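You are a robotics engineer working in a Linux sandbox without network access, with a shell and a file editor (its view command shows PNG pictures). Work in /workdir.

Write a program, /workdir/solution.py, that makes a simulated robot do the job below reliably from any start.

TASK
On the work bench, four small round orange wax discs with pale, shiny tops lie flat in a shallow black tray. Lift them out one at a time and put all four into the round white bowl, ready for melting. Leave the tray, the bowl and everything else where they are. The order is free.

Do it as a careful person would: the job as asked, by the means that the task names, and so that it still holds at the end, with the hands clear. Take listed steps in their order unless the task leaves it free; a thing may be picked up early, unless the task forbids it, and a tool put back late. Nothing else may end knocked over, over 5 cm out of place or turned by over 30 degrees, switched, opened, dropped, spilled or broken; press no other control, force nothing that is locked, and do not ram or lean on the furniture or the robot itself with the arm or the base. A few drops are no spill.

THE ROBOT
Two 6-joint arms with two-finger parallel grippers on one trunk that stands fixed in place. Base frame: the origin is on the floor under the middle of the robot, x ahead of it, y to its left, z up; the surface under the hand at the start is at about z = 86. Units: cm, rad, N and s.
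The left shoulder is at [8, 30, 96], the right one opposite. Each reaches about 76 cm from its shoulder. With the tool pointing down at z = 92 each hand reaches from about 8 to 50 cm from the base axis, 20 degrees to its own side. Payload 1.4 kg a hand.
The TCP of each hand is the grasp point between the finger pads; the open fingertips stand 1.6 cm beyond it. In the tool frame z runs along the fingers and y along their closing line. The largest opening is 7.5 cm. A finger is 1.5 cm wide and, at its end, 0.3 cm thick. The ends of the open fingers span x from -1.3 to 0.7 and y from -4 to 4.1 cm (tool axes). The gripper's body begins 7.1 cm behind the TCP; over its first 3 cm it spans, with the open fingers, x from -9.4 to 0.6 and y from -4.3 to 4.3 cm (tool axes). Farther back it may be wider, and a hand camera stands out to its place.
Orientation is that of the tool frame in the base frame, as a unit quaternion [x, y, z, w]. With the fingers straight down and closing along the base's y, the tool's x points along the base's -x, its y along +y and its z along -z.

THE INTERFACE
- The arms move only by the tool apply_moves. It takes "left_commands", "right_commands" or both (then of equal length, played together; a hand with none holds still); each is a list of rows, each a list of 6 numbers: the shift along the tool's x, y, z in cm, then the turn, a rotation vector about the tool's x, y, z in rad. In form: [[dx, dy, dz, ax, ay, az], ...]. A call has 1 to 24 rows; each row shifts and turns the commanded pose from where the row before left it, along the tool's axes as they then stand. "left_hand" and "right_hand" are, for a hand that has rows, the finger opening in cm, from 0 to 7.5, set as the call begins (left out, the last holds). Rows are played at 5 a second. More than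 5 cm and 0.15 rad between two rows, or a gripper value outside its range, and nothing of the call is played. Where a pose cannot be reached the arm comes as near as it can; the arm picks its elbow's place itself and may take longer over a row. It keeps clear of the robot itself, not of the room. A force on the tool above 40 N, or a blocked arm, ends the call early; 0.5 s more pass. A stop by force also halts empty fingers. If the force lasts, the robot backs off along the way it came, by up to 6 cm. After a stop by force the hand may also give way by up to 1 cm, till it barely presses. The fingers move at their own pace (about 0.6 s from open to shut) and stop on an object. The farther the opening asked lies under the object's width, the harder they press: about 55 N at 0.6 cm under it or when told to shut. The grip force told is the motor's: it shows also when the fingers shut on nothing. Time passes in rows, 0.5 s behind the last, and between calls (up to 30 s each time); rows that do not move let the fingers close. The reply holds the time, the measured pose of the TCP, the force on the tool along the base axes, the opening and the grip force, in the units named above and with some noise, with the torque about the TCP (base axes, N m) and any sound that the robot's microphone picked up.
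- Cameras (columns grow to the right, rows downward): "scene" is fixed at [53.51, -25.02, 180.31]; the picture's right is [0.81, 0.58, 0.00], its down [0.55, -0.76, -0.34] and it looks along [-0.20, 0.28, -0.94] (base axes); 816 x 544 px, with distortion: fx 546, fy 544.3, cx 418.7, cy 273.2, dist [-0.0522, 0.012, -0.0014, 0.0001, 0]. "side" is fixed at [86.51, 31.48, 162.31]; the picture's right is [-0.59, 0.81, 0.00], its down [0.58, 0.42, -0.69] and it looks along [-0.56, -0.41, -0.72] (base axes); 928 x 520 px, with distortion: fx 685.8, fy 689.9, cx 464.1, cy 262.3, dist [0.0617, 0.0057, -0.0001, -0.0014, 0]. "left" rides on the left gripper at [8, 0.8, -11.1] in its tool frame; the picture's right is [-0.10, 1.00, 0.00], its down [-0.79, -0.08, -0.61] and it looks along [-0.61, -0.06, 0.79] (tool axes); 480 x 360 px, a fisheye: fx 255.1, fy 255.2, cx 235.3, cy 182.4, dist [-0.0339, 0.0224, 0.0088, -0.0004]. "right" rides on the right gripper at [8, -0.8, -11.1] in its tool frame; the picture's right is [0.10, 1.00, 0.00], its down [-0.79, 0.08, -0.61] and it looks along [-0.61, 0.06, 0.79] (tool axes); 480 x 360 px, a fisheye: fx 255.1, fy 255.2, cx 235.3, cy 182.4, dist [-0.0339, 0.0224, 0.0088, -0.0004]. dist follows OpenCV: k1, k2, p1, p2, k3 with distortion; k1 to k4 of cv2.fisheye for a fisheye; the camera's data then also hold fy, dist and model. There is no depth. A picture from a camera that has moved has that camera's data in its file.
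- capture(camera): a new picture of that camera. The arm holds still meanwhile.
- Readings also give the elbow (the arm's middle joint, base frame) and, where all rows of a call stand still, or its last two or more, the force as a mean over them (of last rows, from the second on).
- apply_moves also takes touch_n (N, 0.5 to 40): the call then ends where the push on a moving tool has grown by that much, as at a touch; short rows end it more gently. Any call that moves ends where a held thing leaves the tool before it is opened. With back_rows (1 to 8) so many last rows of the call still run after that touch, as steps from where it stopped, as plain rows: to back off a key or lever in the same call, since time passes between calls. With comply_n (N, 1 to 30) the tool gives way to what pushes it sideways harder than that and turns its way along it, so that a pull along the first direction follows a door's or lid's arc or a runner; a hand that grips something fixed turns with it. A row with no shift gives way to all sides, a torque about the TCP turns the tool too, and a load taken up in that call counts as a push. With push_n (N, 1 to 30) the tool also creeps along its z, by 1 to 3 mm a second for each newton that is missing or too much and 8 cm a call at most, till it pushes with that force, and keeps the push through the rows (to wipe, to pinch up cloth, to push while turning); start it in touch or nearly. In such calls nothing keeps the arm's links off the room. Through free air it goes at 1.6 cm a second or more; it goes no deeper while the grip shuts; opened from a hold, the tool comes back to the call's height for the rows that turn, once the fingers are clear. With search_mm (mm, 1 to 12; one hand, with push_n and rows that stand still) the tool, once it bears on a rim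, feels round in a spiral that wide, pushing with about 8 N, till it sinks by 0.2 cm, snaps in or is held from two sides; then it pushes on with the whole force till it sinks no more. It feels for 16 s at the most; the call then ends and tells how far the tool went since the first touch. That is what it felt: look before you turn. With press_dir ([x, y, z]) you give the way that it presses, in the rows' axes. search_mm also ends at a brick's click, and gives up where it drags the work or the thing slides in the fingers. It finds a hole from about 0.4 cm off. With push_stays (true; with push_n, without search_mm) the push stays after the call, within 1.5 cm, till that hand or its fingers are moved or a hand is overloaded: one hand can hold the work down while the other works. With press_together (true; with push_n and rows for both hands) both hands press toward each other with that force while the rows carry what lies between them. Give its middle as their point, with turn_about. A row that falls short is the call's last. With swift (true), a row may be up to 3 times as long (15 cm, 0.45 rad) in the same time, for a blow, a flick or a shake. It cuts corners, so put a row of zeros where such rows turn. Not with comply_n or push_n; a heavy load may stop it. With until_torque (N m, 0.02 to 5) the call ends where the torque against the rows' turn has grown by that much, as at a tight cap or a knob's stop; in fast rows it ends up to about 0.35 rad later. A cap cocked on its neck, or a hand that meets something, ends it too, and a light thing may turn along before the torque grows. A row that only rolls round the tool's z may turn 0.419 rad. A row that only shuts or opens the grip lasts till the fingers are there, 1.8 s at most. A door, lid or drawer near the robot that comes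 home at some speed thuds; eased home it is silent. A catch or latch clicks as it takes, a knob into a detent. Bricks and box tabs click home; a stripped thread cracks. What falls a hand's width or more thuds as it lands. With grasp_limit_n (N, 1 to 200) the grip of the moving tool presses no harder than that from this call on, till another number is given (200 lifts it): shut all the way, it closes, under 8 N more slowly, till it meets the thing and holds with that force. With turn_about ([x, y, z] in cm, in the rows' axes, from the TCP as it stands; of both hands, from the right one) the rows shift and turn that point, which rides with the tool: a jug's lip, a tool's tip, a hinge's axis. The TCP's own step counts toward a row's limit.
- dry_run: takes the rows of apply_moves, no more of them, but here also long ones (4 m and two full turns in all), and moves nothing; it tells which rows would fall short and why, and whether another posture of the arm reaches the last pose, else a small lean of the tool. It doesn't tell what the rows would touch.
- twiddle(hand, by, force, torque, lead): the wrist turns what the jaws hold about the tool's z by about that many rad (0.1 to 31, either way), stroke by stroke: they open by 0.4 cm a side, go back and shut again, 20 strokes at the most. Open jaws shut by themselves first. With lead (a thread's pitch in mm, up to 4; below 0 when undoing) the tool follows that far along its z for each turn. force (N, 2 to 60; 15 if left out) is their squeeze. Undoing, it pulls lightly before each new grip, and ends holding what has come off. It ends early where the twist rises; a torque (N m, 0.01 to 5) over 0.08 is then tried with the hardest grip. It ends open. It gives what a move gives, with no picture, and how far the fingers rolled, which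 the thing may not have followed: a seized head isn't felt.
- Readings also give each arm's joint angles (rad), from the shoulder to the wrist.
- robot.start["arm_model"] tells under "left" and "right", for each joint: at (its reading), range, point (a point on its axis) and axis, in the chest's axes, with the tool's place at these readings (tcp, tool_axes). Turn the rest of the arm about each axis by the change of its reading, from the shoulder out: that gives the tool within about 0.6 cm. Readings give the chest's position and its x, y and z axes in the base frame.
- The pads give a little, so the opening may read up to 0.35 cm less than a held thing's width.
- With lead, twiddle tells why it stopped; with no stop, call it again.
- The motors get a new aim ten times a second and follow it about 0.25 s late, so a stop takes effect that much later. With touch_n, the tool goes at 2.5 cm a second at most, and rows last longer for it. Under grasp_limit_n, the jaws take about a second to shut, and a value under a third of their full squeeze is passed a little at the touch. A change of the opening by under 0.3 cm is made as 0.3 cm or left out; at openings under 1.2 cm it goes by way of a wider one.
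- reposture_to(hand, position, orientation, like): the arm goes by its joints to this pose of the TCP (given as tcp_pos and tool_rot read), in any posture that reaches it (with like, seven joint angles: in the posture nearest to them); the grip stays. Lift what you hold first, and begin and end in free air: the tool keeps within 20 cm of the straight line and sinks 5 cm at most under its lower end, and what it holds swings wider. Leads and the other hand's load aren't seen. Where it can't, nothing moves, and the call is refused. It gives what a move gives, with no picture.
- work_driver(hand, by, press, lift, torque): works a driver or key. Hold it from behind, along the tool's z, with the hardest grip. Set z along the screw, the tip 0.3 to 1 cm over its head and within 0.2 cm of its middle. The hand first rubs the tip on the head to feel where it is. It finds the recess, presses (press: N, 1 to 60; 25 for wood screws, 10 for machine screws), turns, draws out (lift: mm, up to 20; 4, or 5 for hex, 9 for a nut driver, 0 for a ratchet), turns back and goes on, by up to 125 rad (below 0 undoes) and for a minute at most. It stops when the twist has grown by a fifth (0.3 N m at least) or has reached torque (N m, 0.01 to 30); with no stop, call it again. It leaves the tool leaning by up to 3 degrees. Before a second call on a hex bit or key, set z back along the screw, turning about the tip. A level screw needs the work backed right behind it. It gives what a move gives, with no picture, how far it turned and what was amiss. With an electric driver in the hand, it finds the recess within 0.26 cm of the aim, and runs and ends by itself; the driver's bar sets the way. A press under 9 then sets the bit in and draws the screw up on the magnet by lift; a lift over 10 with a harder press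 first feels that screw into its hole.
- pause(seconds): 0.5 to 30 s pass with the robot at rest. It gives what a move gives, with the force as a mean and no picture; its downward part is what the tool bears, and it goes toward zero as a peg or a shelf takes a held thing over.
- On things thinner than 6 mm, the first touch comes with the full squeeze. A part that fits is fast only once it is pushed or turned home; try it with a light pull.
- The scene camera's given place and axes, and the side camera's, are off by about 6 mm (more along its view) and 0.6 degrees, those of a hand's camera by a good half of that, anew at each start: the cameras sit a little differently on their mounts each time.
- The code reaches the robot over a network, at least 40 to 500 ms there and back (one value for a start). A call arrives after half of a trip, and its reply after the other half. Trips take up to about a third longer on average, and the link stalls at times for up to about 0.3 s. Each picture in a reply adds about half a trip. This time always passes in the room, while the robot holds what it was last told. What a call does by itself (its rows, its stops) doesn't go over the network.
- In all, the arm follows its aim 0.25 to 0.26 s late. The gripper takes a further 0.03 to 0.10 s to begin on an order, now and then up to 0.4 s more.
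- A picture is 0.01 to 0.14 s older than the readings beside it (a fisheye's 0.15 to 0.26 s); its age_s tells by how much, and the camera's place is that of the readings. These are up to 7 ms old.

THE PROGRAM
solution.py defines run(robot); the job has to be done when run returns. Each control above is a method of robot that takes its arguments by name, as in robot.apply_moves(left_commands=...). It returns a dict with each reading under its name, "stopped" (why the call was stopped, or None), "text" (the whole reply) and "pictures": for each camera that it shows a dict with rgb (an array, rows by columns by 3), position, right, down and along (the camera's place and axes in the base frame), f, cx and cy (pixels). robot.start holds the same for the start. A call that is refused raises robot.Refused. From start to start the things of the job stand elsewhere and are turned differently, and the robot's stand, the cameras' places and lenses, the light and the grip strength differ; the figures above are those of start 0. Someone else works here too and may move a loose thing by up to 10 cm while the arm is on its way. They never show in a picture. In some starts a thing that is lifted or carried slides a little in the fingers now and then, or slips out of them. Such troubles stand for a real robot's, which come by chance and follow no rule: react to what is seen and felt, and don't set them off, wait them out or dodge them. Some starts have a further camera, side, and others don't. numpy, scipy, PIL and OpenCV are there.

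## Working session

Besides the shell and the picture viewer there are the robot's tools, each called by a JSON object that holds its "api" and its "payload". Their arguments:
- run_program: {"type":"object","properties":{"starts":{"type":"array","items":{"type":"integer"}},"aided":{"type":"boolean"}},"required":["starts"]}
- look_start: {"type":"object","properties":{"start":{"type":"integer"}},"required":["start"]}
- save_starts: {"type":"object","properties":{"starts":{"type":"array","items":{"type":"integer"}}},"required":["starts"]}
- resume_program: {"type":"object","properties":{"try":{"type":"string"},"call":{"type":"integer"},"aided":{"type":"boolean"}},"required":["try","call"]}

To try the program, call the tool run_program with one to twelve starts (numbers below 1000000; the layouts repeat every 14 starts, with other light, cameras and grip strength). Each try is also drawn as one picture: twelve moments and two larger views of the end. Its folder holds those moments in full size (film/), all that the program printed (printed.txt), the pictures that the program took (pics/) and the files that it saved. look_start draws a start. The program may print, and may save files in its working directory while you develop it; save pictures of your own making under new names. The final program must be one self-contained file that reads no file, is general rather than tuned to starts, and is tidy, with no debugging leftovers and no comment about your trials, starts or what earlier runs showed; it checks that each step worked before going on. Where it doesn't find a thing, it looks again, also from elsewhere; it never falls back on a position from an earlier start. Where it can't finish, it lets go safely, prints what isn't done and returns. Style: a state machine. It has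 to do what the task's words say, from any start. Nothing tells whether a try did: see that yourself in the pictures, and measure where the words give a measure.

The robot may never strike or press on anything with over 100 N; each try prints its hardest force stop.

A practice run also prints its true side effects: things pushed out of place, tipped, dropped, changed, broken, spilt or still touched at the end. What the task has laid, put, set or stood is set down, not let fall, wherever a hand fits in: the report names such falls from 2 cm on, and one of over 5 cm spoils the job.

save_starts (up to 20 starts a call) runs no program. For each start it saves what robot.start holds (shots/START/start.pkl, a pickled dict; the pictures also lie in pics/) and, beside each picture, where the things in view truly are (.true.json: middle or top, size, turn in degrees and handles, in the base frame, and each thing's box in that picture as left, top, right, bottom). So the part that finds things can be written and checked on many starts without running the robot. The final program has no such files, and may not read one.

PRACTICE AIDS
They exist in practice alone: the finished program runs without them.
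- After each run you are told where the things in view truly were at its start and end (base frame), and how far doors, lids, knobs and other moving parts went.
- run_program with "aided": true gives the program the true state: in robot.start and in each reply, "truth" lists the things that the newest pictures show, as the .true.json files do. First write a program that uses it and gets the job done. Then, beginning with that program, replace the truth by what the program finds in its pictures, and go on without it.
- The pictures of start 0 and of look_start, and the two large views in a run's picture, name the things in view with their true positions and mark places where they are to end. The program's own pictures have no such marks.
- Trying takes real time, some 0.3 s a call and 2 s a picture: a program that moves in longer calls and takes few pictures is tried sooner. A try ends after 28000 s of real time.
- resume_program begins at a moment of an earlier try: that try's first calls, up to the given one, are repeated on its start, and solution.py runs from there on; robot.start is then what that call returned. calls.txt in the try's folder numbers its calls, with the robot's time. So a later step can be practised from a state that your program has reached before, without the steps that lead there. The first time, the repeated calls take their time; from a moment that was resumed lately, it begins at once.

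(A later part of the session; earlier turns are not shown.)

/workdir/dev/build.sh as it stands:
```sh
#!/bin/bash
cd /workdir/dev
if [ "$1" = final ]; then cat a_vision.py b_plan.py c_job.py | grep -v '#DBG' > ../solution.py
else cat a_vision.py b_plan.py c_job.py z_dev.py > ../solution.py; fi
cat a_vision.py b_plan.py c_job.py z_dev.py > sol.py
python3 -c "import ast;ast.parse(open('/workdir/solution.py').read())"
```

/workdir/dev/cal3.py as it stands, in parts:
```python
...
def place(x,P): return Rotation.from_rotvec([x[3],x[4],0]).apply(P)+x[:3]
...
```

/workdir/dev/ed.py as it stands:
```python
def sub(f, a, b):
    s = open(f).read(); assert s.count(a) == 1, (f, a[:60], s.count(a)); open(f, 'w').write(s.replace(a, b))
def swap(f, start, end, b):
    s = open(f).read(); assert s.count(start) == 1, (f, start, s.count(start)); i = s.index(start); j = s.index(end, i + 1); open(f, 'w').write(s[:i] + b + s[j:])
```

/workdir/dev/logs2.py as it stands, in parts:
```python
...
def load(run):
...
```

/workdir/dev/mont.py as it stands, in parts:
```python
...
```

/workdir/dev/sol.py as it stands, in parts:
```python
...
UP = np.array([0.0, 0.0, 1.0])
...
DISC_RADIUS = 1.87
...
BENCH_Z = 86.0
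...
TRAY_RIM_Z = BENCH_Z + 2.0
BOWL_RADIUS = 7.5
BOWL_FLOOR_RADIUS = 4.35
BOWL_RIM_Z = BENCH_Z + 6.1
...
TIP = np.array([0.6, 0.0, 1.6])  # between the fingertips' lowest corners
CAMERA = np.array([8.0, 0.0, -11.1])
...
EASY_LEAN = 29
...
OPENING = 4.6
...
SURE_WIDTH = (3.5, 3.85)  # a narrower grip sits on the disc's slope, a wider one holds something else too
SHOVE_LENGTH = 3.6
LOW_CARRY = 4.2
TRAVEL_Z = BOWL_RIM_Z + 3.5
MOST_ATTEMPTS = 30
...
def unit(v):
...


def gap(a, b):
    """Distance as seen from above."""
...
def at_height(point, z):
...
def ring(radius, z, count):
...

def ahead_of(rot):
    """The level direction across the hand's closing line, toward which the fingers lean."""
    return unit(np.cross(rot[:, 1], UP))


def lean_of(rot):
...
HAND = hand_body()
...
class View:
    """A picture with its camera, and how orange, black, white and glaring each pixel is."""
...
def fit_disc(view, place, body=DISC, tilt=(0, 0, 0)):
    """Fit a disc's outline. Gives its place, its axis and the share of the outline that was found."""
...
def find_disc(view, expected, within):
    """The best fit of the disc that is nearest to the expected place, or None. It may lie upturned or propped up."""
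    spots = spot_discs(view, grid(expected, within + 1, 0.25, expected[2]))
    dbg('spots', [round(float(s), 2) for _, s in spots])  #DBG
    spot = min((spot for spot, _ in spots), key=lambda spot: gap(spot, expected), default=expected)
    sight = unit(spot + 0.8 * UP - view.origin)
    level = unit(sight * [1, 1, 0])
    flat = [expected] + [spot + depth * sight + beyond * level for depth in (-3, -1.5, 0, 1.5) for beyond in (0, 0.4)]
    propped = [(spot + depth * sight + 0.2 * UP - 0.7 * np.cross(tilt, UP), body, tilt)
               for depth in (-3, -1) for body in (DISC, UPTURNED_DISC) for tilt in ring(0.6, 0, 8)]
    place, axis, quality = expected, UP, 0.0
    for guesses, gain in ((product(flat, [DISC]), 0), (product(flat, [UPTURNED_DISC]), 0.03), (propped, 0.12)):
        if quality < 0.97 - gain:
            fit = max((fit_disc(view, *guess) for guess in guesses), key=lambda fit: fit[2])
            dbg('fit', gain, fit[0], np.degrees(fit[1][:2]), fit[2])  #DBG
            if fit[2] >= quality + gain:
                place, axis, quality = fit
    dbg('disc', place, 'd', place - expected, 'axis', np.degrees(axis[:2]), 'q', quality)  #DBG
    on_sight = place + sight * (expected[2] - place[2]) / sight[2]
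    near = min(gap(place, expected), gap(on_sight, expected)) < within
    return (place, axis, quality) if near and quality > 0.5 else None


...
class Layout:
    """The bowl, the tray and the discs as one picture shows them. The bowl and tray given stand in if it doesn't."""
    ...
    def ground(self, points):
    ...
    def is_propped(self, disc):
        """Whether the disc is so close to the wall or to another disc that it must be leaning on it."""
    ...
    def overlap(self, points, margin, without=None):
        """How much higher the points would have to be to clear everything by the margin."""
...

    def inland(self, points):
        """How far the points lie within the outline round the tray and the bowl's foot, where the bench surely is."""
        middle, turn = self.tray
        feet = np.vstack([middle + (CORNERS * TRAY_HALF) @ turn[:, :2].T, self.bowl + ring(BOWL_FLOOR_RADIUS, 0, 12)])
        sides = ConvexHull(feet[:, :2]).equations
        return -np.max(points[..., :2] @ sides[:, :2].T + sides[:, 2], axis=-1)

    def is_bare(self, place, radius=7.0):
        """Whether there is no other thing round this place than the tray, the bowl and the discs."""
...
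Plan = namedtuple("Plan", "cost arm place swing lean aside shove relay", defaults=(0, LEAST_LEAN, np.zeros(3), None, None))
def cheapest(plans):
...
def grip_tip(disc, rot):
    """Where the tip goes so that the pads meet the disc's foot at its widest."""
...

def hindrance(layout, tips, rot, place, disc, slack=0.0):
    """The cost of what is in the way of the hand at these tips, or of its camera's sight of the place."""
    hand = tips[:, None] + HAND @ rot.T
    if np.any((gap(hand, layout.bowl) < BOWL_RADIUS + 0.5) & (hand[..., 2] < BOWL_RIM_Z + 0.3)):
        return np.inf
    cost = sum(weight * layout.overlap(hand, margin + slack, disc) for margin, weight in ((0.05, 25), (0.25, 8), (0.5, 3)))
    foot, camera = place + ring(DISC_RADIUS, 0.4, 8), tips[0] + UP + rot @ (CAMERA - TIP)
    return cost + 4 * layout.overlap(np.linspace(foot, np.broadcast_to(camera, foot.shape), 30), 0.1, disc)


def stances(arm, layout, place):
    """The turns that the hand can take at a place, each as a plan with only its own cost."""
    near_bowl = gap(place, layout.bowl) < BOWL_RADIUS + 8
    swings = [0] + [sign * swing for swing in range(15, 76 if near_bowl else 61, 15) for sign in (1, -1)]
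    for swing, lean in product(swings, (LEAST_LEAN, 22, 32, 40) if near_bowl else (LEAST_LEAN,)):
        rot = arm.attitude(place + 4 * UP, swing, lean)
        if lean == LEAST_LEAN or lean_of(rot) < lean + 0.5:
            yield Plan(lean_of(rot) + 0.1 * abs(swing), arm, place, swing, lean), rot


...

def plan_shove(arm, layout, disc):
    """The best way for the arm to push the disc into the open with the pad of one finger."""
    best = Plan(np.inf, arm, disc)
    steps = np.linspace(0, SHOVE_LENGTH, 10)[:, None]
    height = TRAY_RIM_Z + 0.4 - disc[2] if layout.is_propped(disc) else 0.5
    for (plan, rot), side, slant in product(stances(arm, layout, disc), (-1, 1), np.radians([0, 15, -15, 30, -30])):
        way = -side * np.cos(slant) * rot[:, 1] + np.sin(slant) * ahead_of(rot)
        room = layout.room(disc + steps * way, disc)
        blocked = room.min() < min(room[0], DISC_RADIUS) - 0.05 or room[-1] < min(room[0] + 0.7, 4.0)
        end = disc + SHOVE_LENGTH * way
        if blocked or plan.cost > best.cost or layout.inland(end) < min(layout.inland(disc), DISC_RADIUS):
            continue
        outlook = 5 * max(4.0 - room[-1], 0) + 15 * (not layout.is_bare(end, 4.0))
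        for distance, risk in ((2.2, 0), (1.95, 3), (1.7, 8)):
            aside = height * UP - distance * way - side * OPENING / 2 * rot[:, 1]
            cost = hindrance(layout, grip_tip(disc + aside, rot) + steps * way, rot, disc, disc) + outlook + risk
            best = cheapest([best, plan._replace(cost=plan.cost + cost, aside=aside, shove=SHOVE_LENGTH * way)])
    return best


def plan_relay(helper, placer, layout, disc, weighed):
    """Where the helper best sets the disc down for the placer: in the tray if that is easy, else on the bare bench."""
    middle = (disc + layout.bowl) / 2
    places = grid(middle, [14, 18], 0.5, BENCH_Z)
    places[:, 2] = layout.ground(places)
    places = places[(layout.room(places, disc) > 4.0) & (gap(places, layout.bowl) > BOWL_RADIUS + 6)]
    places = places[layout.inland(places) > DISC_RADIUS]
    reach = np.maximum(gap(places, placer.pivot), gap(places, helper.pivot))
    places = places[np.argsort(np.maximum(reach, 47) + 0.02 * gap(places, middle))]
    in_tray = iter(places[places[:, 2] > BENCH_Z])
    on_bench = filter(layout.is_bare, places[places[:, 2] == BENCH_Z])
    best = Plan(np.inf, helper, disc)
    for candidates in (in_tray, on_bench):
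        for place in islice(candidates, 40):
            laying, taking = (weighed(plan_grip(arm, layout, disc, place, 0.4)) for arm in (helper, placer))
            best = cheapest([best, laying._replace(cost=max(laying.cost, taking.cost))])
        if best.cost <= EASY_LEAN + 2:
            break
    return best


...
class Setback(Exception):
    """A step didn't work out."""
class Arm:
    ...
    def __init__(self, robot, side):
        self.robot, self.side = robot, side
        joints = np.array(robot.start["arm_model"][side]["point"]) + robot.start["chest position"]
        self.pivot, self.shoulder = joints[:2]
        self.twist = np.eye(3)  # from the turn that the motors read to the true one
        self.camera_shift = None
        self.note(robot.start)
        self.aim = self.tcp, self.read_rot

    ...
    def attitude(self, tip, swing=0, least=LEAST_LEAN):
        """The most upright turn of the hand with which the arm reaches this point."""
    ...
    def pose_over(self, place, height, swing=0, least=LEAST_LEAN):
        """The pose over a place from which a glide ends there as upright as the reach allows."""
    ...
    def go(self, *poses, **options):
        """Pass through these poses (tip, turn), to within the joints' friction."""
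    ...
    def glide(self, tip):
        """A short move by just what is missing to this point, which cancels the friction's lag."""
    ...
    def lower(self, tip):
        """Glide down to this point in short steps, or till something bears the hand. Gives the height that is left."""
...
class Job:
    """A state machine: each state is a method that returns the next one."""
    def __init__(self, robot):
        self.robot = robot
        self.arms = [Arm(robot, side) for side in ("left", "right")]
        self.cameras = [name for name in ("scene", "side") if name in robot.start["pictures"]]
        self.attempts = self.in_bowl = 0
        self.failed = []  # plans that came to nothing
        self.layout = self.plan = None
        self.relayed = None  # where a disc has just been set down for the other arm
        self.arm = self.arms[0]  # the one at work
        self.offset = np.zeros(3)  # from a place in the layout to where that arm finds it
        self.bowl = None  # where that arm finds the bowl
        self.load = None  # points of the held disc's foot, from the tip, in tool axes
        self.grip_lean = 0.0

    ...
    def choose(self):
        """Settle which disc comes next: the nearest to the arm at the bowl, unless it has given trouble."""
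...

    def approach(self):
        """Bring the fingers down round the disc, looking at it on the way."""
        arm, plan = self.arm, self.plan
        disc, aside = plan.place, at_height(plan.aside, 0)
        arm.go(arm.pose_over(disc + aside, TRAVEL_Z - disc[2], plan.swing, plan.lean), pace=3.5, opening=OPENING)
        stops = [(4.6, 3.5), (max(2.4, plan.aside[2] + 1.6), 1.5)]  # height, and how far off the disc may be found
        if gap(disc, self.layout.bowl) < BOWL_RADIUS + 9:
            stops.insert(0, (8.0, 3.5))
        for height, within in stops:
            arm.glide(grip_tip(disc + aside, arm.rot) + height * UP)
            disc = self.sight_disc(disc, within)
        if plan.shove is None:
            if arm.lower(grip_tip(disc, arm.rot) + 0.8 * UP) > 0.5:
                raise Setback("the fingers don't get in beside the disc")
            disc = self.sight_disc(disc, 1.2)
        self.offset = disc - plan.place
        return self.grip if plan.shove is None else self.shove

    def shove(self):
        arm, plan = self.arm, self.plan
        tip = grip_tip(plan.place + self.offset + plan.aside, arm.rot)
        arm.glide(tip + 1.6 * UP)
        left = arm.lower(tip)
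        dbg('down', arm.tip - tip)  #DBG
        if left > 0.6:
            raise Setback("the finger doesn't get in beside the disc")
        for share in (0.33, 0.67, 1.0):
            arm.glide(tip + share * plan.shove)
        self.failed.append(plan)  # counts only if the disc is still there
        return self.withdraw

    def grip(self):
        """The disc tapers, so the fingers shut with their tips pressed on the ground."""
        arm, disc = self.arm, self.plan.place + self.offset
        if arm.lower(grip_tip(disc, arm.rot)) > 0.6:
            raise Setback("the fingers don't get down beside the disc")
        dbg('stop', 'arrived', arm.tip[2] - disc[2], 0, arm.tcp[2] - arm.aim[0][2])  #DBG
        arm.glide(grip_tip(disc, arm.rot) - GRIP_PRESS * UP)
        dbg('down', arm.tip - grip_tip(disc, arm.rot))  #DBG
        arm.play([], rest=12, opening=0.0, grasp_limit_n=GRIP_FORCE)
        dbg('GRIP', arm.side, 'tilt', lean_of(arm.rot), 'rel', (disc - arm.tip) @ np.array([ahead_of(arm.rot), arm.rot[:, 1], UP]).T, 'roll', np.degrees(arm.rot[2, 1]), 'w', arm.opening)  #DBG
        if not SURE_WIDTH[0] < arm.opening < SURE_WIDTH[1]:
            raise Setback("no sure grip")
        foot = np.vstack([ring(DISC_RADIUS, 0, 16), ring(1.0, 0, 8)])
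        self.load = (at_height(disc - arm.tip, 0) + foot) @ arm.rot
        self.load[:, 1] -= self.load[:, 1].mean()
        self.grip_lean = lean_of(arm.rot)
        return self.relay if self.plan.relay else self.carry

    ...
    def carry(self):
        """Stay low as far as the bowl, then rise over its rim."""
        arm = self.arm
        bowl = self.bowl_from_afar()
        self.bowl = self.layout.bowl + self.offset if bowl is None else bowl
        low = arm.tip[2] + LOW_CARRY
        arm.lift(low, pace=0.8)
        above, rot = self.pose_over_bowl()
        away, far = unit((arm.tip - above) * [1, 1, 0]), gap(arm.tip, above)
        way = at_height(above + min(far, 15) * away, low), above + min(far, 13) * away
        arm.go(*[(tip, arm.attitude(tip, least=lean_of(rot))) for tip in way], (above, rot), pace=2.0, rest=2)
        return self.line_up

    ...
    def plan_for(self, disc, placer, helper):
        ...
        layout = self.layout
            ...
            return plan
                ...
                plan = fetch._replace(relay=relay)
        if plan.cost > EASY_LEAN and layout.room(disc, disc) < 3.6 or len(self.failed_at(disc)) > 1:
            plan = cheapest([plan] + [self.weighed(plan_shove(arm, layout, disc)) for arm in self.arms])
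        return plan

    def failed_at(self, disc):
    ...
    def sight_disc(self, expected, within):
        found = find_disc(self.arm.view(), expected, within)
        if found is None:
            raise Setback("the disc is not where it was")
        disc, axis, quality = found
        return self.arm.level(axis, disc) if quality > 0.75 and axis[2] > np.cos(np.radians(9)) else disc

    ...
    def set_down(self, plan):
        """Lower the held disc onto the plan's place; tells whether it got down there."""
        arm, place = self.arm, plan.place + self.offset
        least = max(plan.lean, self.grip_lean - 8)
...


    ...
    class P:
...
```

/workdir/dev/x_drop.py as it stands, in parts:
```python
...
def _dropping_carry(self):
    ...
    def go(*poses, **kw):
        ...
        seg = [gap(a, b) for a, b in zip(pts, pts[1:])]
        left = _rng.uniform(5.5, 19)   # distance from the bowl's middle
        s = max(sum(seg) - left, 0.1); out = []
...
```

```bash
cd /workdir/dev; sed -n '157,192p' ../runs/017_start19/trace.txt | grep -v -E '^(fit|spots|cand)' | cut -c1-200; python3 t_pics.py 017_start19:160,168,176,268,383 017_start32:82,112,145,155,163,318,325
```

```text
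choose left [50.62 11.38 86.  ] 24.64 -45 room 3.80 lean 8   
STATE approach
mv l 88.70 tip [50.7  11.62 95.89] lag [0.06 0.24 0.29] tilt 16.70 w 4.60 0.10 F [-6.6  3.3 -2.4]  
mv l 90.30 tip [50.41 11.59 93.92] lag [0.06 0.02 0.21] tilt 15.09 w 4.60 0.10 F [-1.2  0.2 -0.6]  
   truth make[48.4,-6.8,87.0]y89 wash[50.2,22.7,89.1] wax [45.3,-11.8,87.2] wax [47.3,8.2,87.7]t45 wax [51.3,-11.8,87.2] wax [50.2,11.7,86.8]
disc [50.42 10.85 85.39] d [-0.21 -0.52 -0.61] axis [-0.16 -0.59] q 0.62
mv l 95.20 tip [50.1  11.37 89.43] lag [-0.04  0.04 -0.35] tilt 12.01 w 4.60 0.10 F [ 1.3 -0.8  0.3]  
   truth make[48.4,-6.8,87.0]y89 wash[50.2,22.7,89.1] wax [45.3,-11.8,87.2] wax [47.3,8.2,87.7]t45 wax [51.3,-11.8,87.2] wax [50.2,11.7,86.8]
disc [50.95  9.52 83.46] d [ 0.53 -1.33 -1.93] axis [-5.85 -1.77] q 0.73
mv l 99.20 tip [50.92 10.13 86.89] lag [0.11 0.15 0.68] tilt 13.71 w 4.60 0.20 F [-2.6  2.1  0.2]  
   truth make[48.4,-6.8,87.0]y89 wash[50.2,22.7,89.1] wax [45.3,-11.8,87.2] wax [47.1,8.2,87.7]t45 wax [51.3,-11.8,87.2] wax [50.2,11.7,86.8]
disc [50.86  9.62 83.97] d [-0.09  0.11  0.51] axis [-1.69  3.41] q 0.80
mv l 103.50 tip [50.72 10.29 86.22] lag [0.3  0.01 0.69] tilt 9.07 w 4.60 0.10 F [-3.1  2.2  1.5]  
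mv l 104.90 tip [50.71 10.29 86.21] lag [ 0.48 -0.13  1.39] tilt 8.91 w 4.60 0.00 F [1.3 1.2 4.4]  
stop BLOCKED 1.44 0.70 1.39
mv l 105.80 tip [50.59 10.36 86.22] lag [ 0.37 -0.06  0.8 ] tilt 8.62 w 4.60 0.00 F [-4.8  3.4 -0.4]  
STATE withdraw
mv l 108.20 tip [50.56 10.23 95.49] lag [-0.02 -0.13 -0.11] tilt 14.96 w 4.60 0.10 F [-12.    3.6  -4.9]  
mv l 113.00 tip [30.24 39.95 97.6 ] lag [ 0.24 -0.06 -0.  ] tilt 15.24 w 4.60 0.00 F [2.6 0.1 1.4]  
STATE survey
   truth make[48.4,-6.8,87.0]y89 wash[50.2,22.7,89.1] wax [45.3,-11.9,87.2] wax [46.4,8.2,87.7]t45 wax [51.3,-11.8,87.2] wax [50.2,11.7,86.8]
bowl [50.85 22.67 92.17] 1.00
```

View /workdir/dev/o.png

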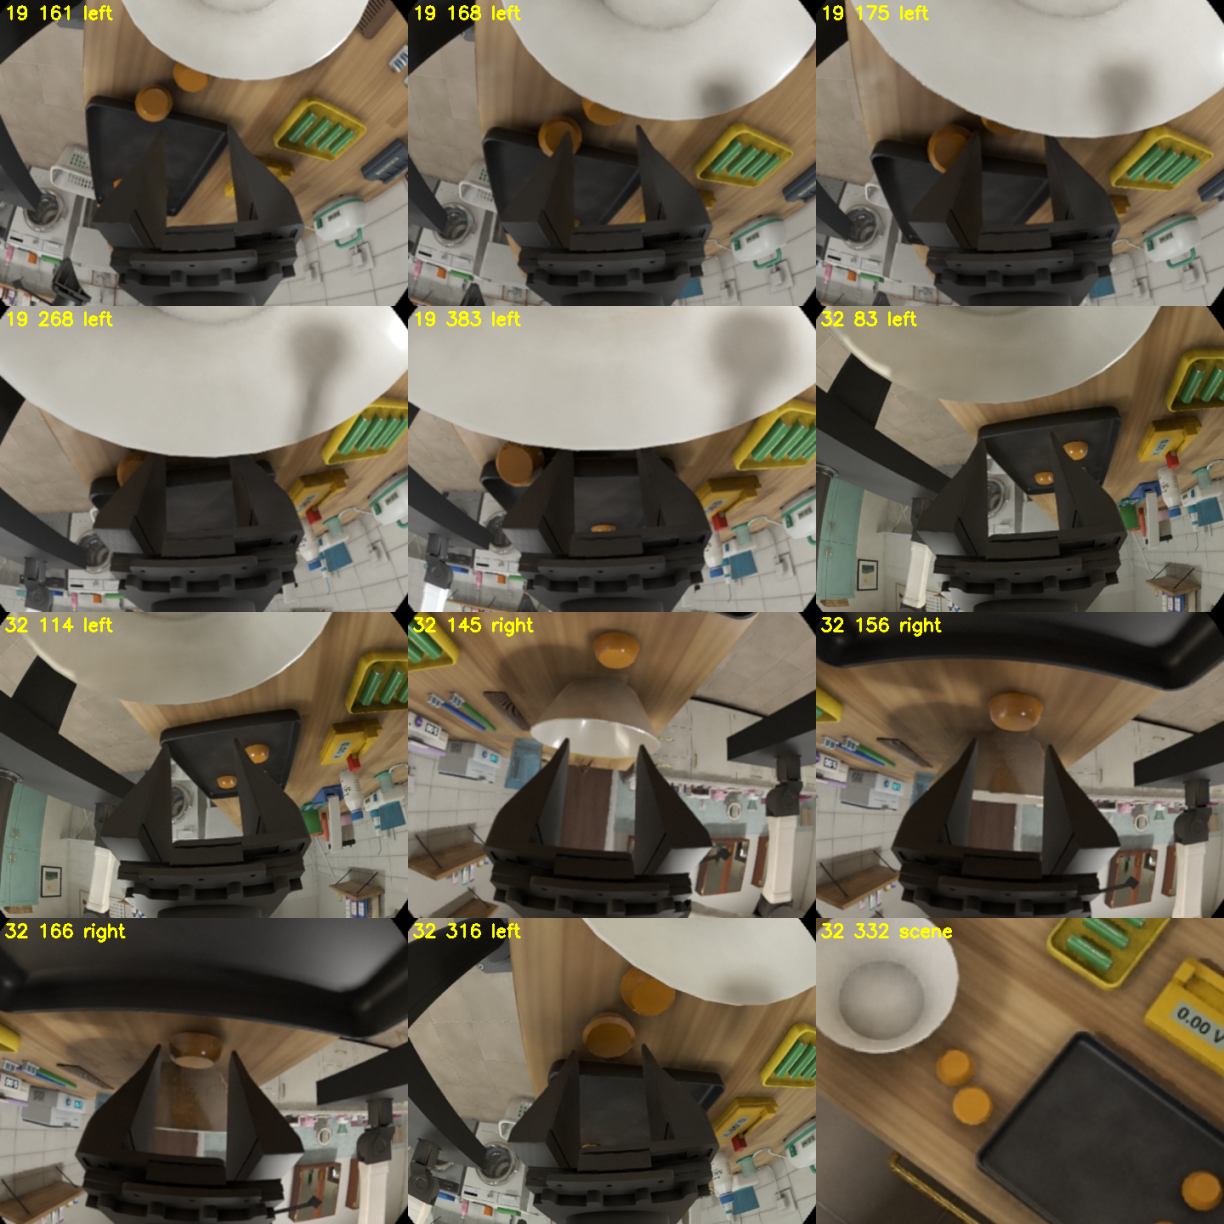

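```bash
cd /workdir/dev; cat > t_dz.py <<'E'
import sys,re,glob,numpy as np
S={}
for f in sorted(sum([glob.glob(f'../runs/{r}_*/trace.txt') for r in sys.argv[1:]],[])):
    k=0;seq=[]
    for i,l in enumerate(open(f)):
        if l.startswith('STATE'):
            if l.startswith('STATE grip'):
                for k,(d,q,n) in enumerate(seq): S.setdefault((k,len(seq)),[]).append((*d,q,f[8:-10]+':%d'%n))
            seq=[]
        if l.startswith('disc'):
            seq.append((np.array(re.search(r' d \[([^\]]*)\]',l).group(1).split(),float),float(l.split()[-1]),i+1))
for k,v in sorted(S.items()):
    a=np.array([x[:4] for x in v]); g=np.hypot(a[:,0],a[:,1])
    print(k,len(v),'dz',np.percentile(a[:,2],[0,2,50,98,100]).round(2),'gap',np.percentile(g,[50,98,100]).round(2),'q',np.percentile(a[:,3],[0,2,50]).round(2),v[a[:,2].argmin()][4],v[a[:,2].argmax()][4],v[g.argmax()][4])
E
python3 t_dz.py 011 015 016 017; grep -h '^spots' ../runs/017_start30/trace.txt | tr '\n' ' '; grep -n -i drop -A3 ../runs/017_start32/trace.txt | grep -v truth | cut -c1-100 | head; sed -n 1,3p ../runs/017_start32/calls.txt | cut -c1-200
```

```text
(0, 3) 207 dz [-0.49 -0.37  0.34  1.45  1.59] gap [1.07 2.91 3.14] q [0.84 0.88 1.  ] 011_start9:25 011_start7:29 016_start30:87
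(0, 4) 7 dz [-0.38 -0.36 -0.09  0.78  0.88] gap [1.58 3.22 3.37] q [0.77 0.79 0.95] 017_start32:1323 017_start30:205 017_start30:205
(1, 3) 207 dz [-0.28 -0.07  0.02  0.22  0.27] gap [0.11 0.34 0.39] q [0.72 0.77 0.98] 011_start8:241 017_start30:468 011_start12:134
(1, 4) 7 dz [-0.02 -0.02  0.06  0.45  0.47] gap [0.26 1.01 1.1 ] q [0.85 0.85 0.89] 017_start14:313 017_start32:1329 017_start32:1329
(2, 3) 207 dz [-0.26 -0.18 -0.01  0.1   0.83] gap [0.08 0.28 0.76] q [0.67 0.71 0.96] 015_start16:168 015_start29:183 015_start29:183
(2, 4) 7 dz [-0.54 -0.53 -0.03  0.07  0.07] gap [0.11 0.52 0.52] q [0.56 0.56 0.87] 017_start14:208 017_start19:625 017_start14:208
(3, 4) 7 dz [-2.14 -1.91 -0.05  0.21  0.23] gap [0.17 2.85 3.09] q [0.59 0.59 0.72] 017_start32:1345 017_start14:329 017_start32:1345
spots [1.31] spots [1.15] spots [1.17] spots [0.39] spots [0.39] spots [0.37] spots [0.4] spots [0.35] spots [0.39] spots [0.45] spots [0.47] spots [0.42] spots [0.41] spots [1.1] spots [1.05] spots [1.01] spots [0.4] spots [0.38] spots [0.34] spots [1.14] spots [1.2] spots [1.06] spots [0.42] spots [0.35] spots [0.36] spots [1.18] spots [1.11] spots [1.06] spots [0.42] spots [0.36] spots [0.38] 57:SOUND DROP 9.03 [47.94  8.54 95.05]
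58-SOUND heard: thud
59-mv l 37.10 tip [47.92  8.54 95.03] lag [-0.15 -0.19 -0.64] tilt 23.03 w 4.56 0.10 F [ 1.2 -0.9  0
60-STATE withdraw
--
280:SOUND DROP 11.46 [47.15  6.57 94.68]
281-mv l 183.90 tip [47.21  6.7  94.81] lag [ 0.05  0.1  -0.67] tilt 23.19 w 4.56 0.10 F [ 3.3 -2.  
282-STATE withdraw
283-mv l 186.90 tip [30.19 40.15 97.57] lag [ 0.2   0.16 -0.03] tilt 14.98 w 4.56 0.00 F [ 3.  -0.3 
1 2.5 s apply_moves
2 4.6 s apply_moves
3 6.8 s apply_moves
```

```bash
cd /workdir/dev; cat > t_off.py <<'E'
import sys,re,glob,numpy as np
np.set_printoptions(precision=1,suppress=True,linewidth=200)
def vec(s): return np.array(s.replace(',',' ').split(),float)
for f in sorted(sum([glob.glob(f'../runs/{r}_*/trace.txt') for r in sys.argv[1:]],[])):
    R={'l':[],'r':[]}; seq=[]; 
    for l in open(f):
        if 'truth' in l: T=np.array([vec(x) for x in re.findall(r'wax \[([^\]]*)\]',l)]).reshape(-1,3)
        if l.startswith('choose'): arm=l[7]; p=vec(re.search(r'\[([^\]]*)\]',l).group(1)); seq=[]; t=T[np.linalg.norm((T-p)[:,:2],axis=1).argmin()]-[0,0,.8] if len(T) else None
        if l.startswith('disc'): seq.append(vec(re.search(r'\[([^\]]*)\]',l).group(1)))
        if l.startswith('STATE grip') and t is not None: R[arm].append((p-t,seq[0]-t,seq[-1]-t))
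    s=f[8:-10]
    for a in 'lr':
        if R[a]:
            A=np.array(R[a]); o=A[:,2]-A[:,0]
            s+=' | %s scene%s 1st%s last%s spread%.1f'%(a,A[0,0,:2],A[0,1],A[0,2],np.abs(o-o[0])[:,:2].max())
    print(s)
E
python3 t_off.py 011 015 016; cat t_det.py | head -40
```

```text
011_start1 | l scene[ 0.1 -0.1] 1st[-0.4 -0.6  0.4] last[-0.  -0.2  0.4] spread0.3 | r scene[ 0.1 -0.2] 1st[-0.3  0.8  0.3] last[-0.1  0.   0.3] spread0.2
011_start10 | l scene[-0.9 -1.2] 1st[-0.4 -0.6  0.3] last[-0.2 -0.3  0.3] spread0.2 | r scene[-1.  -1.3] 1st[0.1 0.5 0.3] last[-0.   0.4  0.1] spread0.0
011_start11 | l scene[0.8 0.9] 1st[ 0.1 -0.6  0.7] last[-0.1 -0.9  0.8] spread0.2 | r scene[0.8 1.1] 1st[-0.4 -0.6 -0.2] last[ 0.1 -0.6 -0.1] spread0.1
011_start12 | l scene[-0.3  0.3] 1st[ 0.2 -1.5  1.4] last[-0.2 -1.4  1.4] spread0.2 | r scene[-0.4  0.3] 1st[ 0.2 -0.7 -0.1] last[ 0.3 -0.7  0. ] spread0.2
011_start13 | l scene[-1.   0.5] 1st[-0.   0.3  0.2] last[-0.1 -0.   0.3] spread0.3 | r scene[-0.9  0.6] 1st[0.1 1.2 0.4] last[-0.   0.7  0.4] spread0.0
011_start3 | l scene[-0.5  0.4] 1st[ 0.2 -0.1  0.2] last[ 0.3 -0.   0.3] spread0.2 | r scene[-0.5  0.4] 1st[0.2 0.5 0.3] last[0.1 0.5 0.3] spread0.3
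011_start4 | l scene[-0.6  0.4] 1st[ 0.2 -0.4  0.6] last[-0.1 -0.6  0.6] spread0.2 | r scene[-0.7  0.5] 1st[-0.1 -0.1 -0.3] last[ 0.1 -0.2 -0.2] spread0.3
011_start5 | l scene[1.  1.8] 1st[-0.1 -0.3  0.5] last[-0.1 -0.3  0.5] spread0.3 | r scene[1.1 1.8] 1st[-0.1 -0.3  0. ] last[ 0.1 -0.4  0. ] spread0.0
011_start6 | l scene[-0.7  0.3] 1st[ 0.  -0.4  0.4] last[-0.1 -0.4  0.4] spread0.1 | r scene[-0.8  0.2] 1st[0.  0.9 0.4] last[-0.   0.5  0.3] spread0.3
011_start7 | l scene[-1.1  0.5] 1st[-0.3 -1.5  1.6] last[-0.3 -1.1  1.5] spread0.3 | r scene[-1.1  0.5] 1st[ 0.1 -0.4 -0.4] last[ 0.3 -0.4 -0.3] spread0.1
011_start8 | l scene[0.5 0.8] 1st[-0.1 -0.7  0.6] last[-0.3 -0.7  0.6] spread0.3 | r scene[0.4 0.8] 1st[-0.1 -0.4 -0.1] last[ 0.  -0.4  0.1] spread0.2
011_start9 | l scene[-0.4 -0.3] 1st[-0.2  0.8 -0.5] last[ 0.3  0.8 -0.3] spread0.1 | r scene[-0.5 -0.3] 1st[-0.3 -0.6 -0.2] last[ 0.1 -0.5 -0.1] spread0.1
015_start15 | l scene[0.  1.8] 1st[-0.1 -0.5  0.4] last[-0.3 -0.4  0.3] spread0.1 | r scene[0.1 1.8] 1st[-0.3  0.9 -0.1] last[-0.1  0.1  0.2] spread0.5
015_start16 | l scene[ 0.1 -0.5] 1st[ 0.3 -2.   0.7] last[-0.  -2.   0.3] spread0.0 | r scene[-0.  -0.5] 1st[0.2 0.3 0.4] last[0.  0.4 0.4] spread0.2
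015_start17 | l scene[-0.2  0. ] 1st[0.1 0.3 0.2] last[0.2 0.2 0.2] spread0.1 | r scene[-0.2 -0.2] 1st[0.2 0.5 0.3] last[0.  0.5 0.4] spread0.4
015_start18 | l scene[-0.1  0.4] 1st[-0.  -0.7  0.6] last[-0.  -0.8  0.6] spread0.1 | r scene[-0.1  0.4] 1st[-0.1 -0.2 -0.4] last[-0.  -0.  -0.2] spread0.3
015_start20 | l scene[-0.5  0.5] 1st[-0.1 -0.5  0.5] last[-0.1 -0.6  0.4] spread0.1 | r scene[-0.4  0.6] 1st[-0.1  0.8  0.3] last[-0.2  0.4  0.4] spread0.4
015_start29 | l scene[-0.4  0. ] 1st[-0.4 -0.6  0.5] last[-0.1 -0.3  0.4] spread0.2 | r scene[-0.5  0.1] 1st[-0.3  0.8  0. ] last[-0.1  0.1  0.1] spread0.4
016_start16 | l scene[-0.  -0.7] 1st[ 0.7 -1.7  1. ] last[ 0.3 -1.6  1. ] spread0.3 | r scene[ 0.1 -0.4] 1st[0.1 0.3 0.2] last[0.  0.4 0.2] spread0.3
016_start21 | l scene[0.1 1.4] 1st[-0.1 -1.7  1.5] last[-0.3 -1.2  1.5] spread0.2 | r scene[0.1 1.4] 1st[ 0.2 -0.6 -0.5] last[ 0.3 -0.5 -0.3] spread0.1
016_start26 | l scene[1.1 0.8] 1st[ 0.3 -1.4  1.2] last[-0.  -1.4  1.3] spread0.2 | r scene[1.  0.8] 1st[ 0.4 -0.7 -0.2] last[ 0.4 -0.8 -0. ] spread0.2
016_start30 | l scene[-2.  -0.1] 1st[ 0.8 -1.5  1.1] last[ 0.3 -1.5  1. ] spread0.2 | r scene[-2.   0.1] 1st[0.3 0.4 0.2] last[0.1 0.4 0.2] spread0.6
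from sol import *
import sol,pickle,json,glob,sys
from multiprocessing import Pool
def one(s):
    st=pickle.load(open(f'../shots/{s}/start.pkl','rb')); out=[]
    for cam in ('scene','side'):
        if cam not in st['pictures']: continue
        T=json.load(open(glob.glob(f'../shots/{s}/pics/*{cam}.true.json')[0]))['things']
        D=[np.array(o['centre']) for o in T if o['name']=='wax disc']
        Tr=[np.array(o['centre']) for o in T if o['name']=='makeup tray']
        sol._lines.clear()
        L=Layout(View(st['pictures'][cam]))
        c=[l for l in sol._lines if l.startswith('cand')]
        sc=[tuple(map(float,l.split()[-2:])) for l in c]
        pos=[np.array(l[l.index('[')+1:l.index(']')].split(),float) for l in c]
        good=[x for x,p in zip(sc,pos) if D and min(gap(p,d) for d in D)<2.8]; bad=[(x,p.round()[:2].tolist()) for x,p in zip(sc,pos) if not(D and min(gap(p,d) for d in D)<2.8)]
        rel=max([min(gap(o-L.tray[0],d-Tr[0]) for d in D) for o in L.outside]) if L.tray and Tr else -1
        out.append((s,cam,len(L.outside),len(D),L.bowl is not None,len(L.inside),round(rel,2),min(good,key=sum,default=None),max(bad,key=lambda b:sum(b[0]),default=None)))
    return out
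with Pool(2) as P:
    R=[r for rs in P.map(one,range(int(sys.argv[1]),int(sys.argv[2]))) for r in rs]
for r in R:
    if r[2]!=4 or not r[4] or r[5] or r[6]>0.4 or r[6]<0 or (r[8] and (r[8][0][1]>0.55)): print(r)
for cam in('scene','side'):
    print(cam,sum(r[1]==cam for r in R),'rel err',np.percentile([r[6] for r in R if r[1]==cam and r[6]>=0],[50,90,100]),'worst good',sorted([r[7] for r in R if r[1]==cam and r[7]],key=sum)[:3])
```

```bash
cd /workdir/dev; python3 - <<'E'
from ed import *
sub('a_vision.py','''            fit = max((fit_disc(view, *guess) for guess in guesses), key=lambda fit: fit[2])
''','''            fits = [fit_disc(view, *guess) for guess in guesses]
            fit = max((fit for fit in fits if fit[0][2] > BENCH_Z - 1.2), key=lambda fit: fit[2], default=(place, axis, 0))
''')
sub('b_plan.py','''    def inland(self, points):''','''    def is_hidden(self, place, camera):
        """Whether the bowl is between the camera and a disc at this place."""
        lines = sight_lines(place, camera)
        radius = np.interp(lines[..., 2], [BENCH_Z, BOWL_RIM_Z + 0.3], [BOWL_FLOOR_RADIUS, BOWL_RADIUS + 0.7], right=0)
        return np.any(gap(lines, self.bowl) < radius)

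    def inland(self, points):''')
swap('b_plan.py','def hindrance(','def stances(','''def hindrance(layout, tips, rot, place, disc, slack=0.0):
    """The cost of what is in the way of the hand at these tips, or of its camera's sight of the place."""
    hand, camera = tips[:, None] + HAND @ rot.T, tips[0] + UP + rot @ (CAMERA - TIP)
    at_bowl = (gap(hand, layout.bowl) < BOWL_RADIUS + 0.5) & (hand[..., 2] < BOWL_RIM_Z + 0.3)
    if at_bowl.any() or layout.is_hidden(place, camera):
        return np.inf
    cost = sum(weight * layout.overlap(hand, margin + slack, disc) for margin, weight in ((0.05, 25), (0.25, 8), (0.5, 3)))
    return cost + 4 * layout.overlap(sight_lines(place, camera), 0.1, disc)


''')
sub('a_vision.py','''def ahead_of(rot):''','''def sight_lines(disc, camera):
    return np.linspace(disc + ring(DISC_RADIUS, 0.4, 8), camera[None], 30)


def ahead_of(rot):''')
swap('b_plan.py','def plan_shove(','def plan_relay(','''def plan_shove(arm, layout, disc):
    """The best way for the arm to move the disc into the open with one finger: behind it, or at the bowl also on top."""
    best = Plan(np.inf, arm, disc)
    steps = np.linspace(0, SHOVE_LENGTH, 10)[:, None]
    height = TRAY_RIM_Z + 0.4 - disc[2] if layout.is_propped(disc) else 0.5
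    holds = [(2.2, height, 0), (1.95, height, 3), (1.7, height, 8)]  # from the disc's middle, height, risk
    if gap(disc, layout.bowl) < BOWL_RADIUS + 5:
        holds += [(0.0, DRAG_HEIGHT, 5), (-0.7, DRAG_HEIGHT, 10)]
    for (plan, rot), side, slant in product(stances(arm, layout, disc), (-1, 1), np.radians([0, 15, -15, 30, -30])):
        way = -side * np.cos(slant) * rot[:, 1] + np.sin(slant) * ahead_of(rot)
        room = layout.room(disc + steps * way, disc)
        blocked = room.min() < min(room[0], DISC_RADIUS) - 0.05 or room[-1] < min(room[0] + 0.7, 4.0)
        end = disc + SHOVE_LENGTH * way
        if blocked or plan.cost > best.cost or layout.inland(end) < min(layout.inland(disc), DISC_RADIUS):
            continue
        outlook = 5 * max(4.0 - room[-1], 0) + 15 * (not layout.is_bare(end, 4.0))
        for distance, height, risk in holds:
            aside = height * UP - distance * way - side * OPENING / 2 * rot[:, 1] + 0.4 * (distance <= 0) * ahead_of(rot)
            cost = hindrance(layout, grip_tip(disc + aside, rot) + steps * way, rot, disc, disc) + outlook + risk
            best = cheapest([best, plan._replace(cost=plan.cost + cost, aside=aside, shove=SHOVE_LENGTH * way)])
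    return best


''')
sub('a_vision.py','SHOVE_LENGTH = 3.6\n','SHOVE_LENGTH = 3.6\nDRAG_HEIGHT = 1.15  # a little under the disc\'s top, so that a fingertip bears on it\n')
sub('b_plan.py','''        self.camera_shift = None
''','''        self.camera_shift = None
        self.offsets = [np.zeros(3)]  # from places in the layout to where this arm has found them
''')
swap('c_job.py','    def approach(self):','    def shove(self):','''    def approach(self):
        """Bring the fingers down round the disc, looking at it on the way."""
        arm, plan = self.arm, self.plan
        disc, aside = plan.place + np.median(arm.offsets, axis=0), at_height(plan.aside, 0)
        arm.go(arm.pose_over(disc + aside, TRAVEL_Z - plan.place[2], plan.swing, plan.lean), pace=3.5, opening=OPENING)
        heights = [8.0] * (gap(plan.place, self.layout.bowl) < BOWL_RADIUS + 9) + [4.6, max(2.4, plan.aside[2] + 1.6)]
        within = 4.5 if self.failed_at(plan.place) else 3.5
        for height in heights:
            arm.glide(grip_tip(disc + aside, arm.rot) + height * UP)
            disc, within = self.sight_disc(disc, within), 1.5
            if disc is None:
                raise Setback("the disc is not where it was")
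        if plan.shove is None:
            if arm.lower(grip_tip(disc, arm.rot) + 0.8 * UP) > 0.5:
                raise Setback("the fingers don't get in beside the disc")
            between = self.sight_disc(disc, 1.2)
            disc = disc if between is None else between
        arm.offsets.append(disc - plan.place)
        return self.grip if plan.shove is None else self.shove

''')
sub('c_job.py','''        if found is None:
            raise Setback("the disc is not where it was")
        disc, axis, quality = found
''','''        if found is None:
            return None
        disc, axis, quality = found
''')
sub('c_job.py','''        self.offset = np.zeros(3)  # from a place in the layout to where that arm finds it
''','')
s=open('c_job.py').read()
s=s.replace('self.offset if','arm.offsets[-1] if').replace('bowl + self.offset\n','bowl + self.arm.offsets[-1]\n').replace('self.offset +','arm.offsets[-1] +').replace('arm, disc = self.arm, self.plan.place + self.offset','arm, disc = self.arm, self.plan.place + self.arm.offsets[-1]').replace('arm, place = self.arm, plan.place + self.offset','arm, place = self.arm, plan.place + self.arm.offsets[-1]')
open('c_job.py','w').write(s)
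sub('c_job.py','''        if plan.cost > EASY_LEAN and layout.room(disc, disc) < 3.6 or len(self.failed_at(disc)) > 1:
''','''        cramped = layout.room(disc, disc) < 3.6 or gap(disc, layout.bowl) < BOWL_RADIUS + 5
        if plan.cost > EASY_LEAN and cramped or len(self.failed_at(disc)) > 1:
''')
E
grep -n 'offset' c_job.py x_walls.py; sed -i 's/self.offset/arm.offsets[-1]/' x_walls.py; ./build.sh
cat > t_plan3.py <<'E'
from sol import *
import sol,pickle,time,sys
from multiprocessing import Pool
np.set_printoptions(precision=1,suppress=True,linewidth=200)
def one(s):
    st=pickle.load(open(f'../shots/{s}/start.pkl','rb'))
    class Rb: start=st
    j=Job(Rb())
    j.layout=L=Layout(View(st['pictures']['scene']))
    res=[]; w=unit((L.tray[0]+[-3.5,9,0]-L.bowl)*[1,1,0])
    for r,a in [(8,0),(8.8,0),(9.6,-15),(9.6,15),(10.5,0),(11.5,0),(12.5,0)]:
        d=L.bowl+r*Rotation.from_euler('z',a,degrees=True).apply(w); d[2]=L.ground(d)
        L.outside=[d]; out=[]; tm=0
        while L.outside and len(out)<4:
            t=time.time(); n=j.choose(); p=j.plan; tm=max(tm,time.time()-t)
            if n==j.report: out.append('NONE'); break
            lean=lean_of(p.arm.attitude(p.place+4*UP,p.swing,p.lean))
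            tag='%s c%d l%d s%d'%(p.arm.side[0],p.cost,lean,p.swing)
            if p.shove is not None:
                out.append(('D' if p.aside[2]==DRAG_HEIGHT else 'S')+tag); L.outside=[p.place+0.85*p.shove]
            elif p.relay: out.append('R'+tag); break
            else: out.append('L'+tag); break
        res.append('%d %s t%.1f  %s'%(s,(r,a),tm,' | '.join(out)))
    return res
with Pool(2) as P:
    for r in P.map(one,list(map(int,sys.argv[1:]))): print('\n'.join(r))
E
OMP_NUM_THREADS=1 python3 t_plan3.py 0 2 4 5 10 12 | grep -v '^No hand'
```

```text
c_job.py:79:        disc, aside = plan.place + np.median(arm.offsets, axis=0), at_height(plan.aside, 0)
c_job.py:93:        arm.offsets.append(disc - plan.place)
c_job.py:98:        tip = grip_tip(plan.place + arm.offsets[-1] + plan.aside, arm.rot)
c_job.py:111:        arm, disc = self.arm, self.plan.place + self.arm.offsets[-1]
c_job.py:144:        self.bowl = self.layout.bowl + arm.offsets[-1] if bowl is None else bowl
c_job.py:252:                return bowl + self.arm.offsets[-1]
c_job.py:266:        arm, place = self.arm, plan.place + self.arm.offsets[-1]
x_walls.py:24:                place = goal - back + self.offset
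0 (8, 0) t0.5  NONE
0 (8.8, 0) t0.6  Rr c85 l39 s60
0 (9.6, -15) t0.3  Rr c75 l31 s45
0 (9.6, 15) t0.4  Dr c42 l22 s0 | Rr c42 l31 s45
0 (10.5, 0) t0.2  Rr c35 l22 s60
0 (11.5, 0) t0.1  Rr c26 l20 s60
0 (12.5, 0) t0.1  Rr c25 l16 s45
2 (8, 0) t0.4  NONE
2 (8.8, 0) t0.4  Dl c74 l21 s30 | Dl c25 l20 s0 | Ll c20 l20 s0
2 (9.6, -15) t0.6  Dl c50 l12 s15 | Ll c25 l16 s15
2 (9.6, 15) t0.4  Dl c42 l26 s45 | Ll c40 l33 s45
2 (10.5, 0) t0.3  Dl c28 l19 s30 | Ll c25 l21 s0
2 (11.5, 0) t0.3  Dl c24 l19 s0 | Ll c19 l19 s0
2 (12.5, 0) t0.4  Sl c25 l22 s30 | Ll c26 l26 s0
4 (8, 0) t0.4  NONE
4 (8.8, 0) t0.5  Dl c85 l21 s15 | Rr c25 l23 s15
4 (9.6, -15) t0.5  Dl c46 l7 s-15 | Ll c12 l7 s-45
4 (9.6, 15) t0.7  Dl c69 l21 s45 | Rr c39 l36 s30
4 (10.5, 0) t0.3  Dl c17 l7 s-15 | Rr c21 l21 s0
4 (11.5, 0) t0.1  Sl c14 l7 s-15 | Ll c9 l7 s0
4 (12.5, 0) t0.0  Ll c12 l7 s-30
5 (8, 0) t0.4  NONE
5 (8.8, 0) t0.4  Rr c88 l44 s30
5 (9.6, -15) t0.5  Dl c48 l7 s-30 | Ll c13 l7 s0
5 (9.6, 15) t0.7  Dl c76 l8 s0 | Sl c12 l7 s-45 | Ll c15 l7 s0
5 (10.5, 0) t0.1  Dl c18 l7 s-30 | Dl c28 l7 s75 | Sl c12 l7 s-45 | Ll c9 l7 s0
5 (11.5, 0) t0.1  Sl c14 l7 s-30 | Ll c7 l7 s0
5 (12.5, 0) t0.0  Ll c12 l7 s-45
10 (8, 0) t0.4  NONE
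10 (8.8, 0) t0.4  Dl c77 l21 s15 | Sl c10 l7 s-30 | Ll c9 l7 s0
10 (9.6, -15) t0.3  Dl c20 l7 s0 | Ll c12 l7 s0
10 (9.6, 15) t0.5  Dl c45 l7 s15 | Ll c10 l7 s-30
10 (10.5, 0) t0.2  Dl c14 l7 s0 | Ll c7 l7 s0
10 (11.5, 0) t0.3  Dl c12 l7 s0 | Ll c7 l7 s0
10 (12.5, 0) t0.0  Ll c12 l7 s-45
12 (8, 0) t0.5  NONE
12 (8.8, 0) t0.6  Dl c79 l21 s30 | Dl c27 l21 s0 | Ll c18 l18 s0
12 (9.6, -15) t0.5  Dl c26 l12 s0 | Ll c22 l15 s15
12 (9.6, 15) t0.7  Dl c63 l24 s30 | Ll c38 l32 s45
12 (10.5, 0) t0.5  Dl c27 l18 s0 | Ll c21 l19 s15
12 (11.5, 0) t0.5  Dl c24 l19 s0 | Ll c16 l16 s0
12 (12.5, 0) t0.1  Sl c24 l20 s0 | Ll c17 l17 s0
```

```bash
cd /workdir/dev; ./build.sh; sed 's/uniform(5.5, 19)/uniform(8.3, 11.8)/' x_drop.py >> ../solution.py
```

```text
(no output)
```

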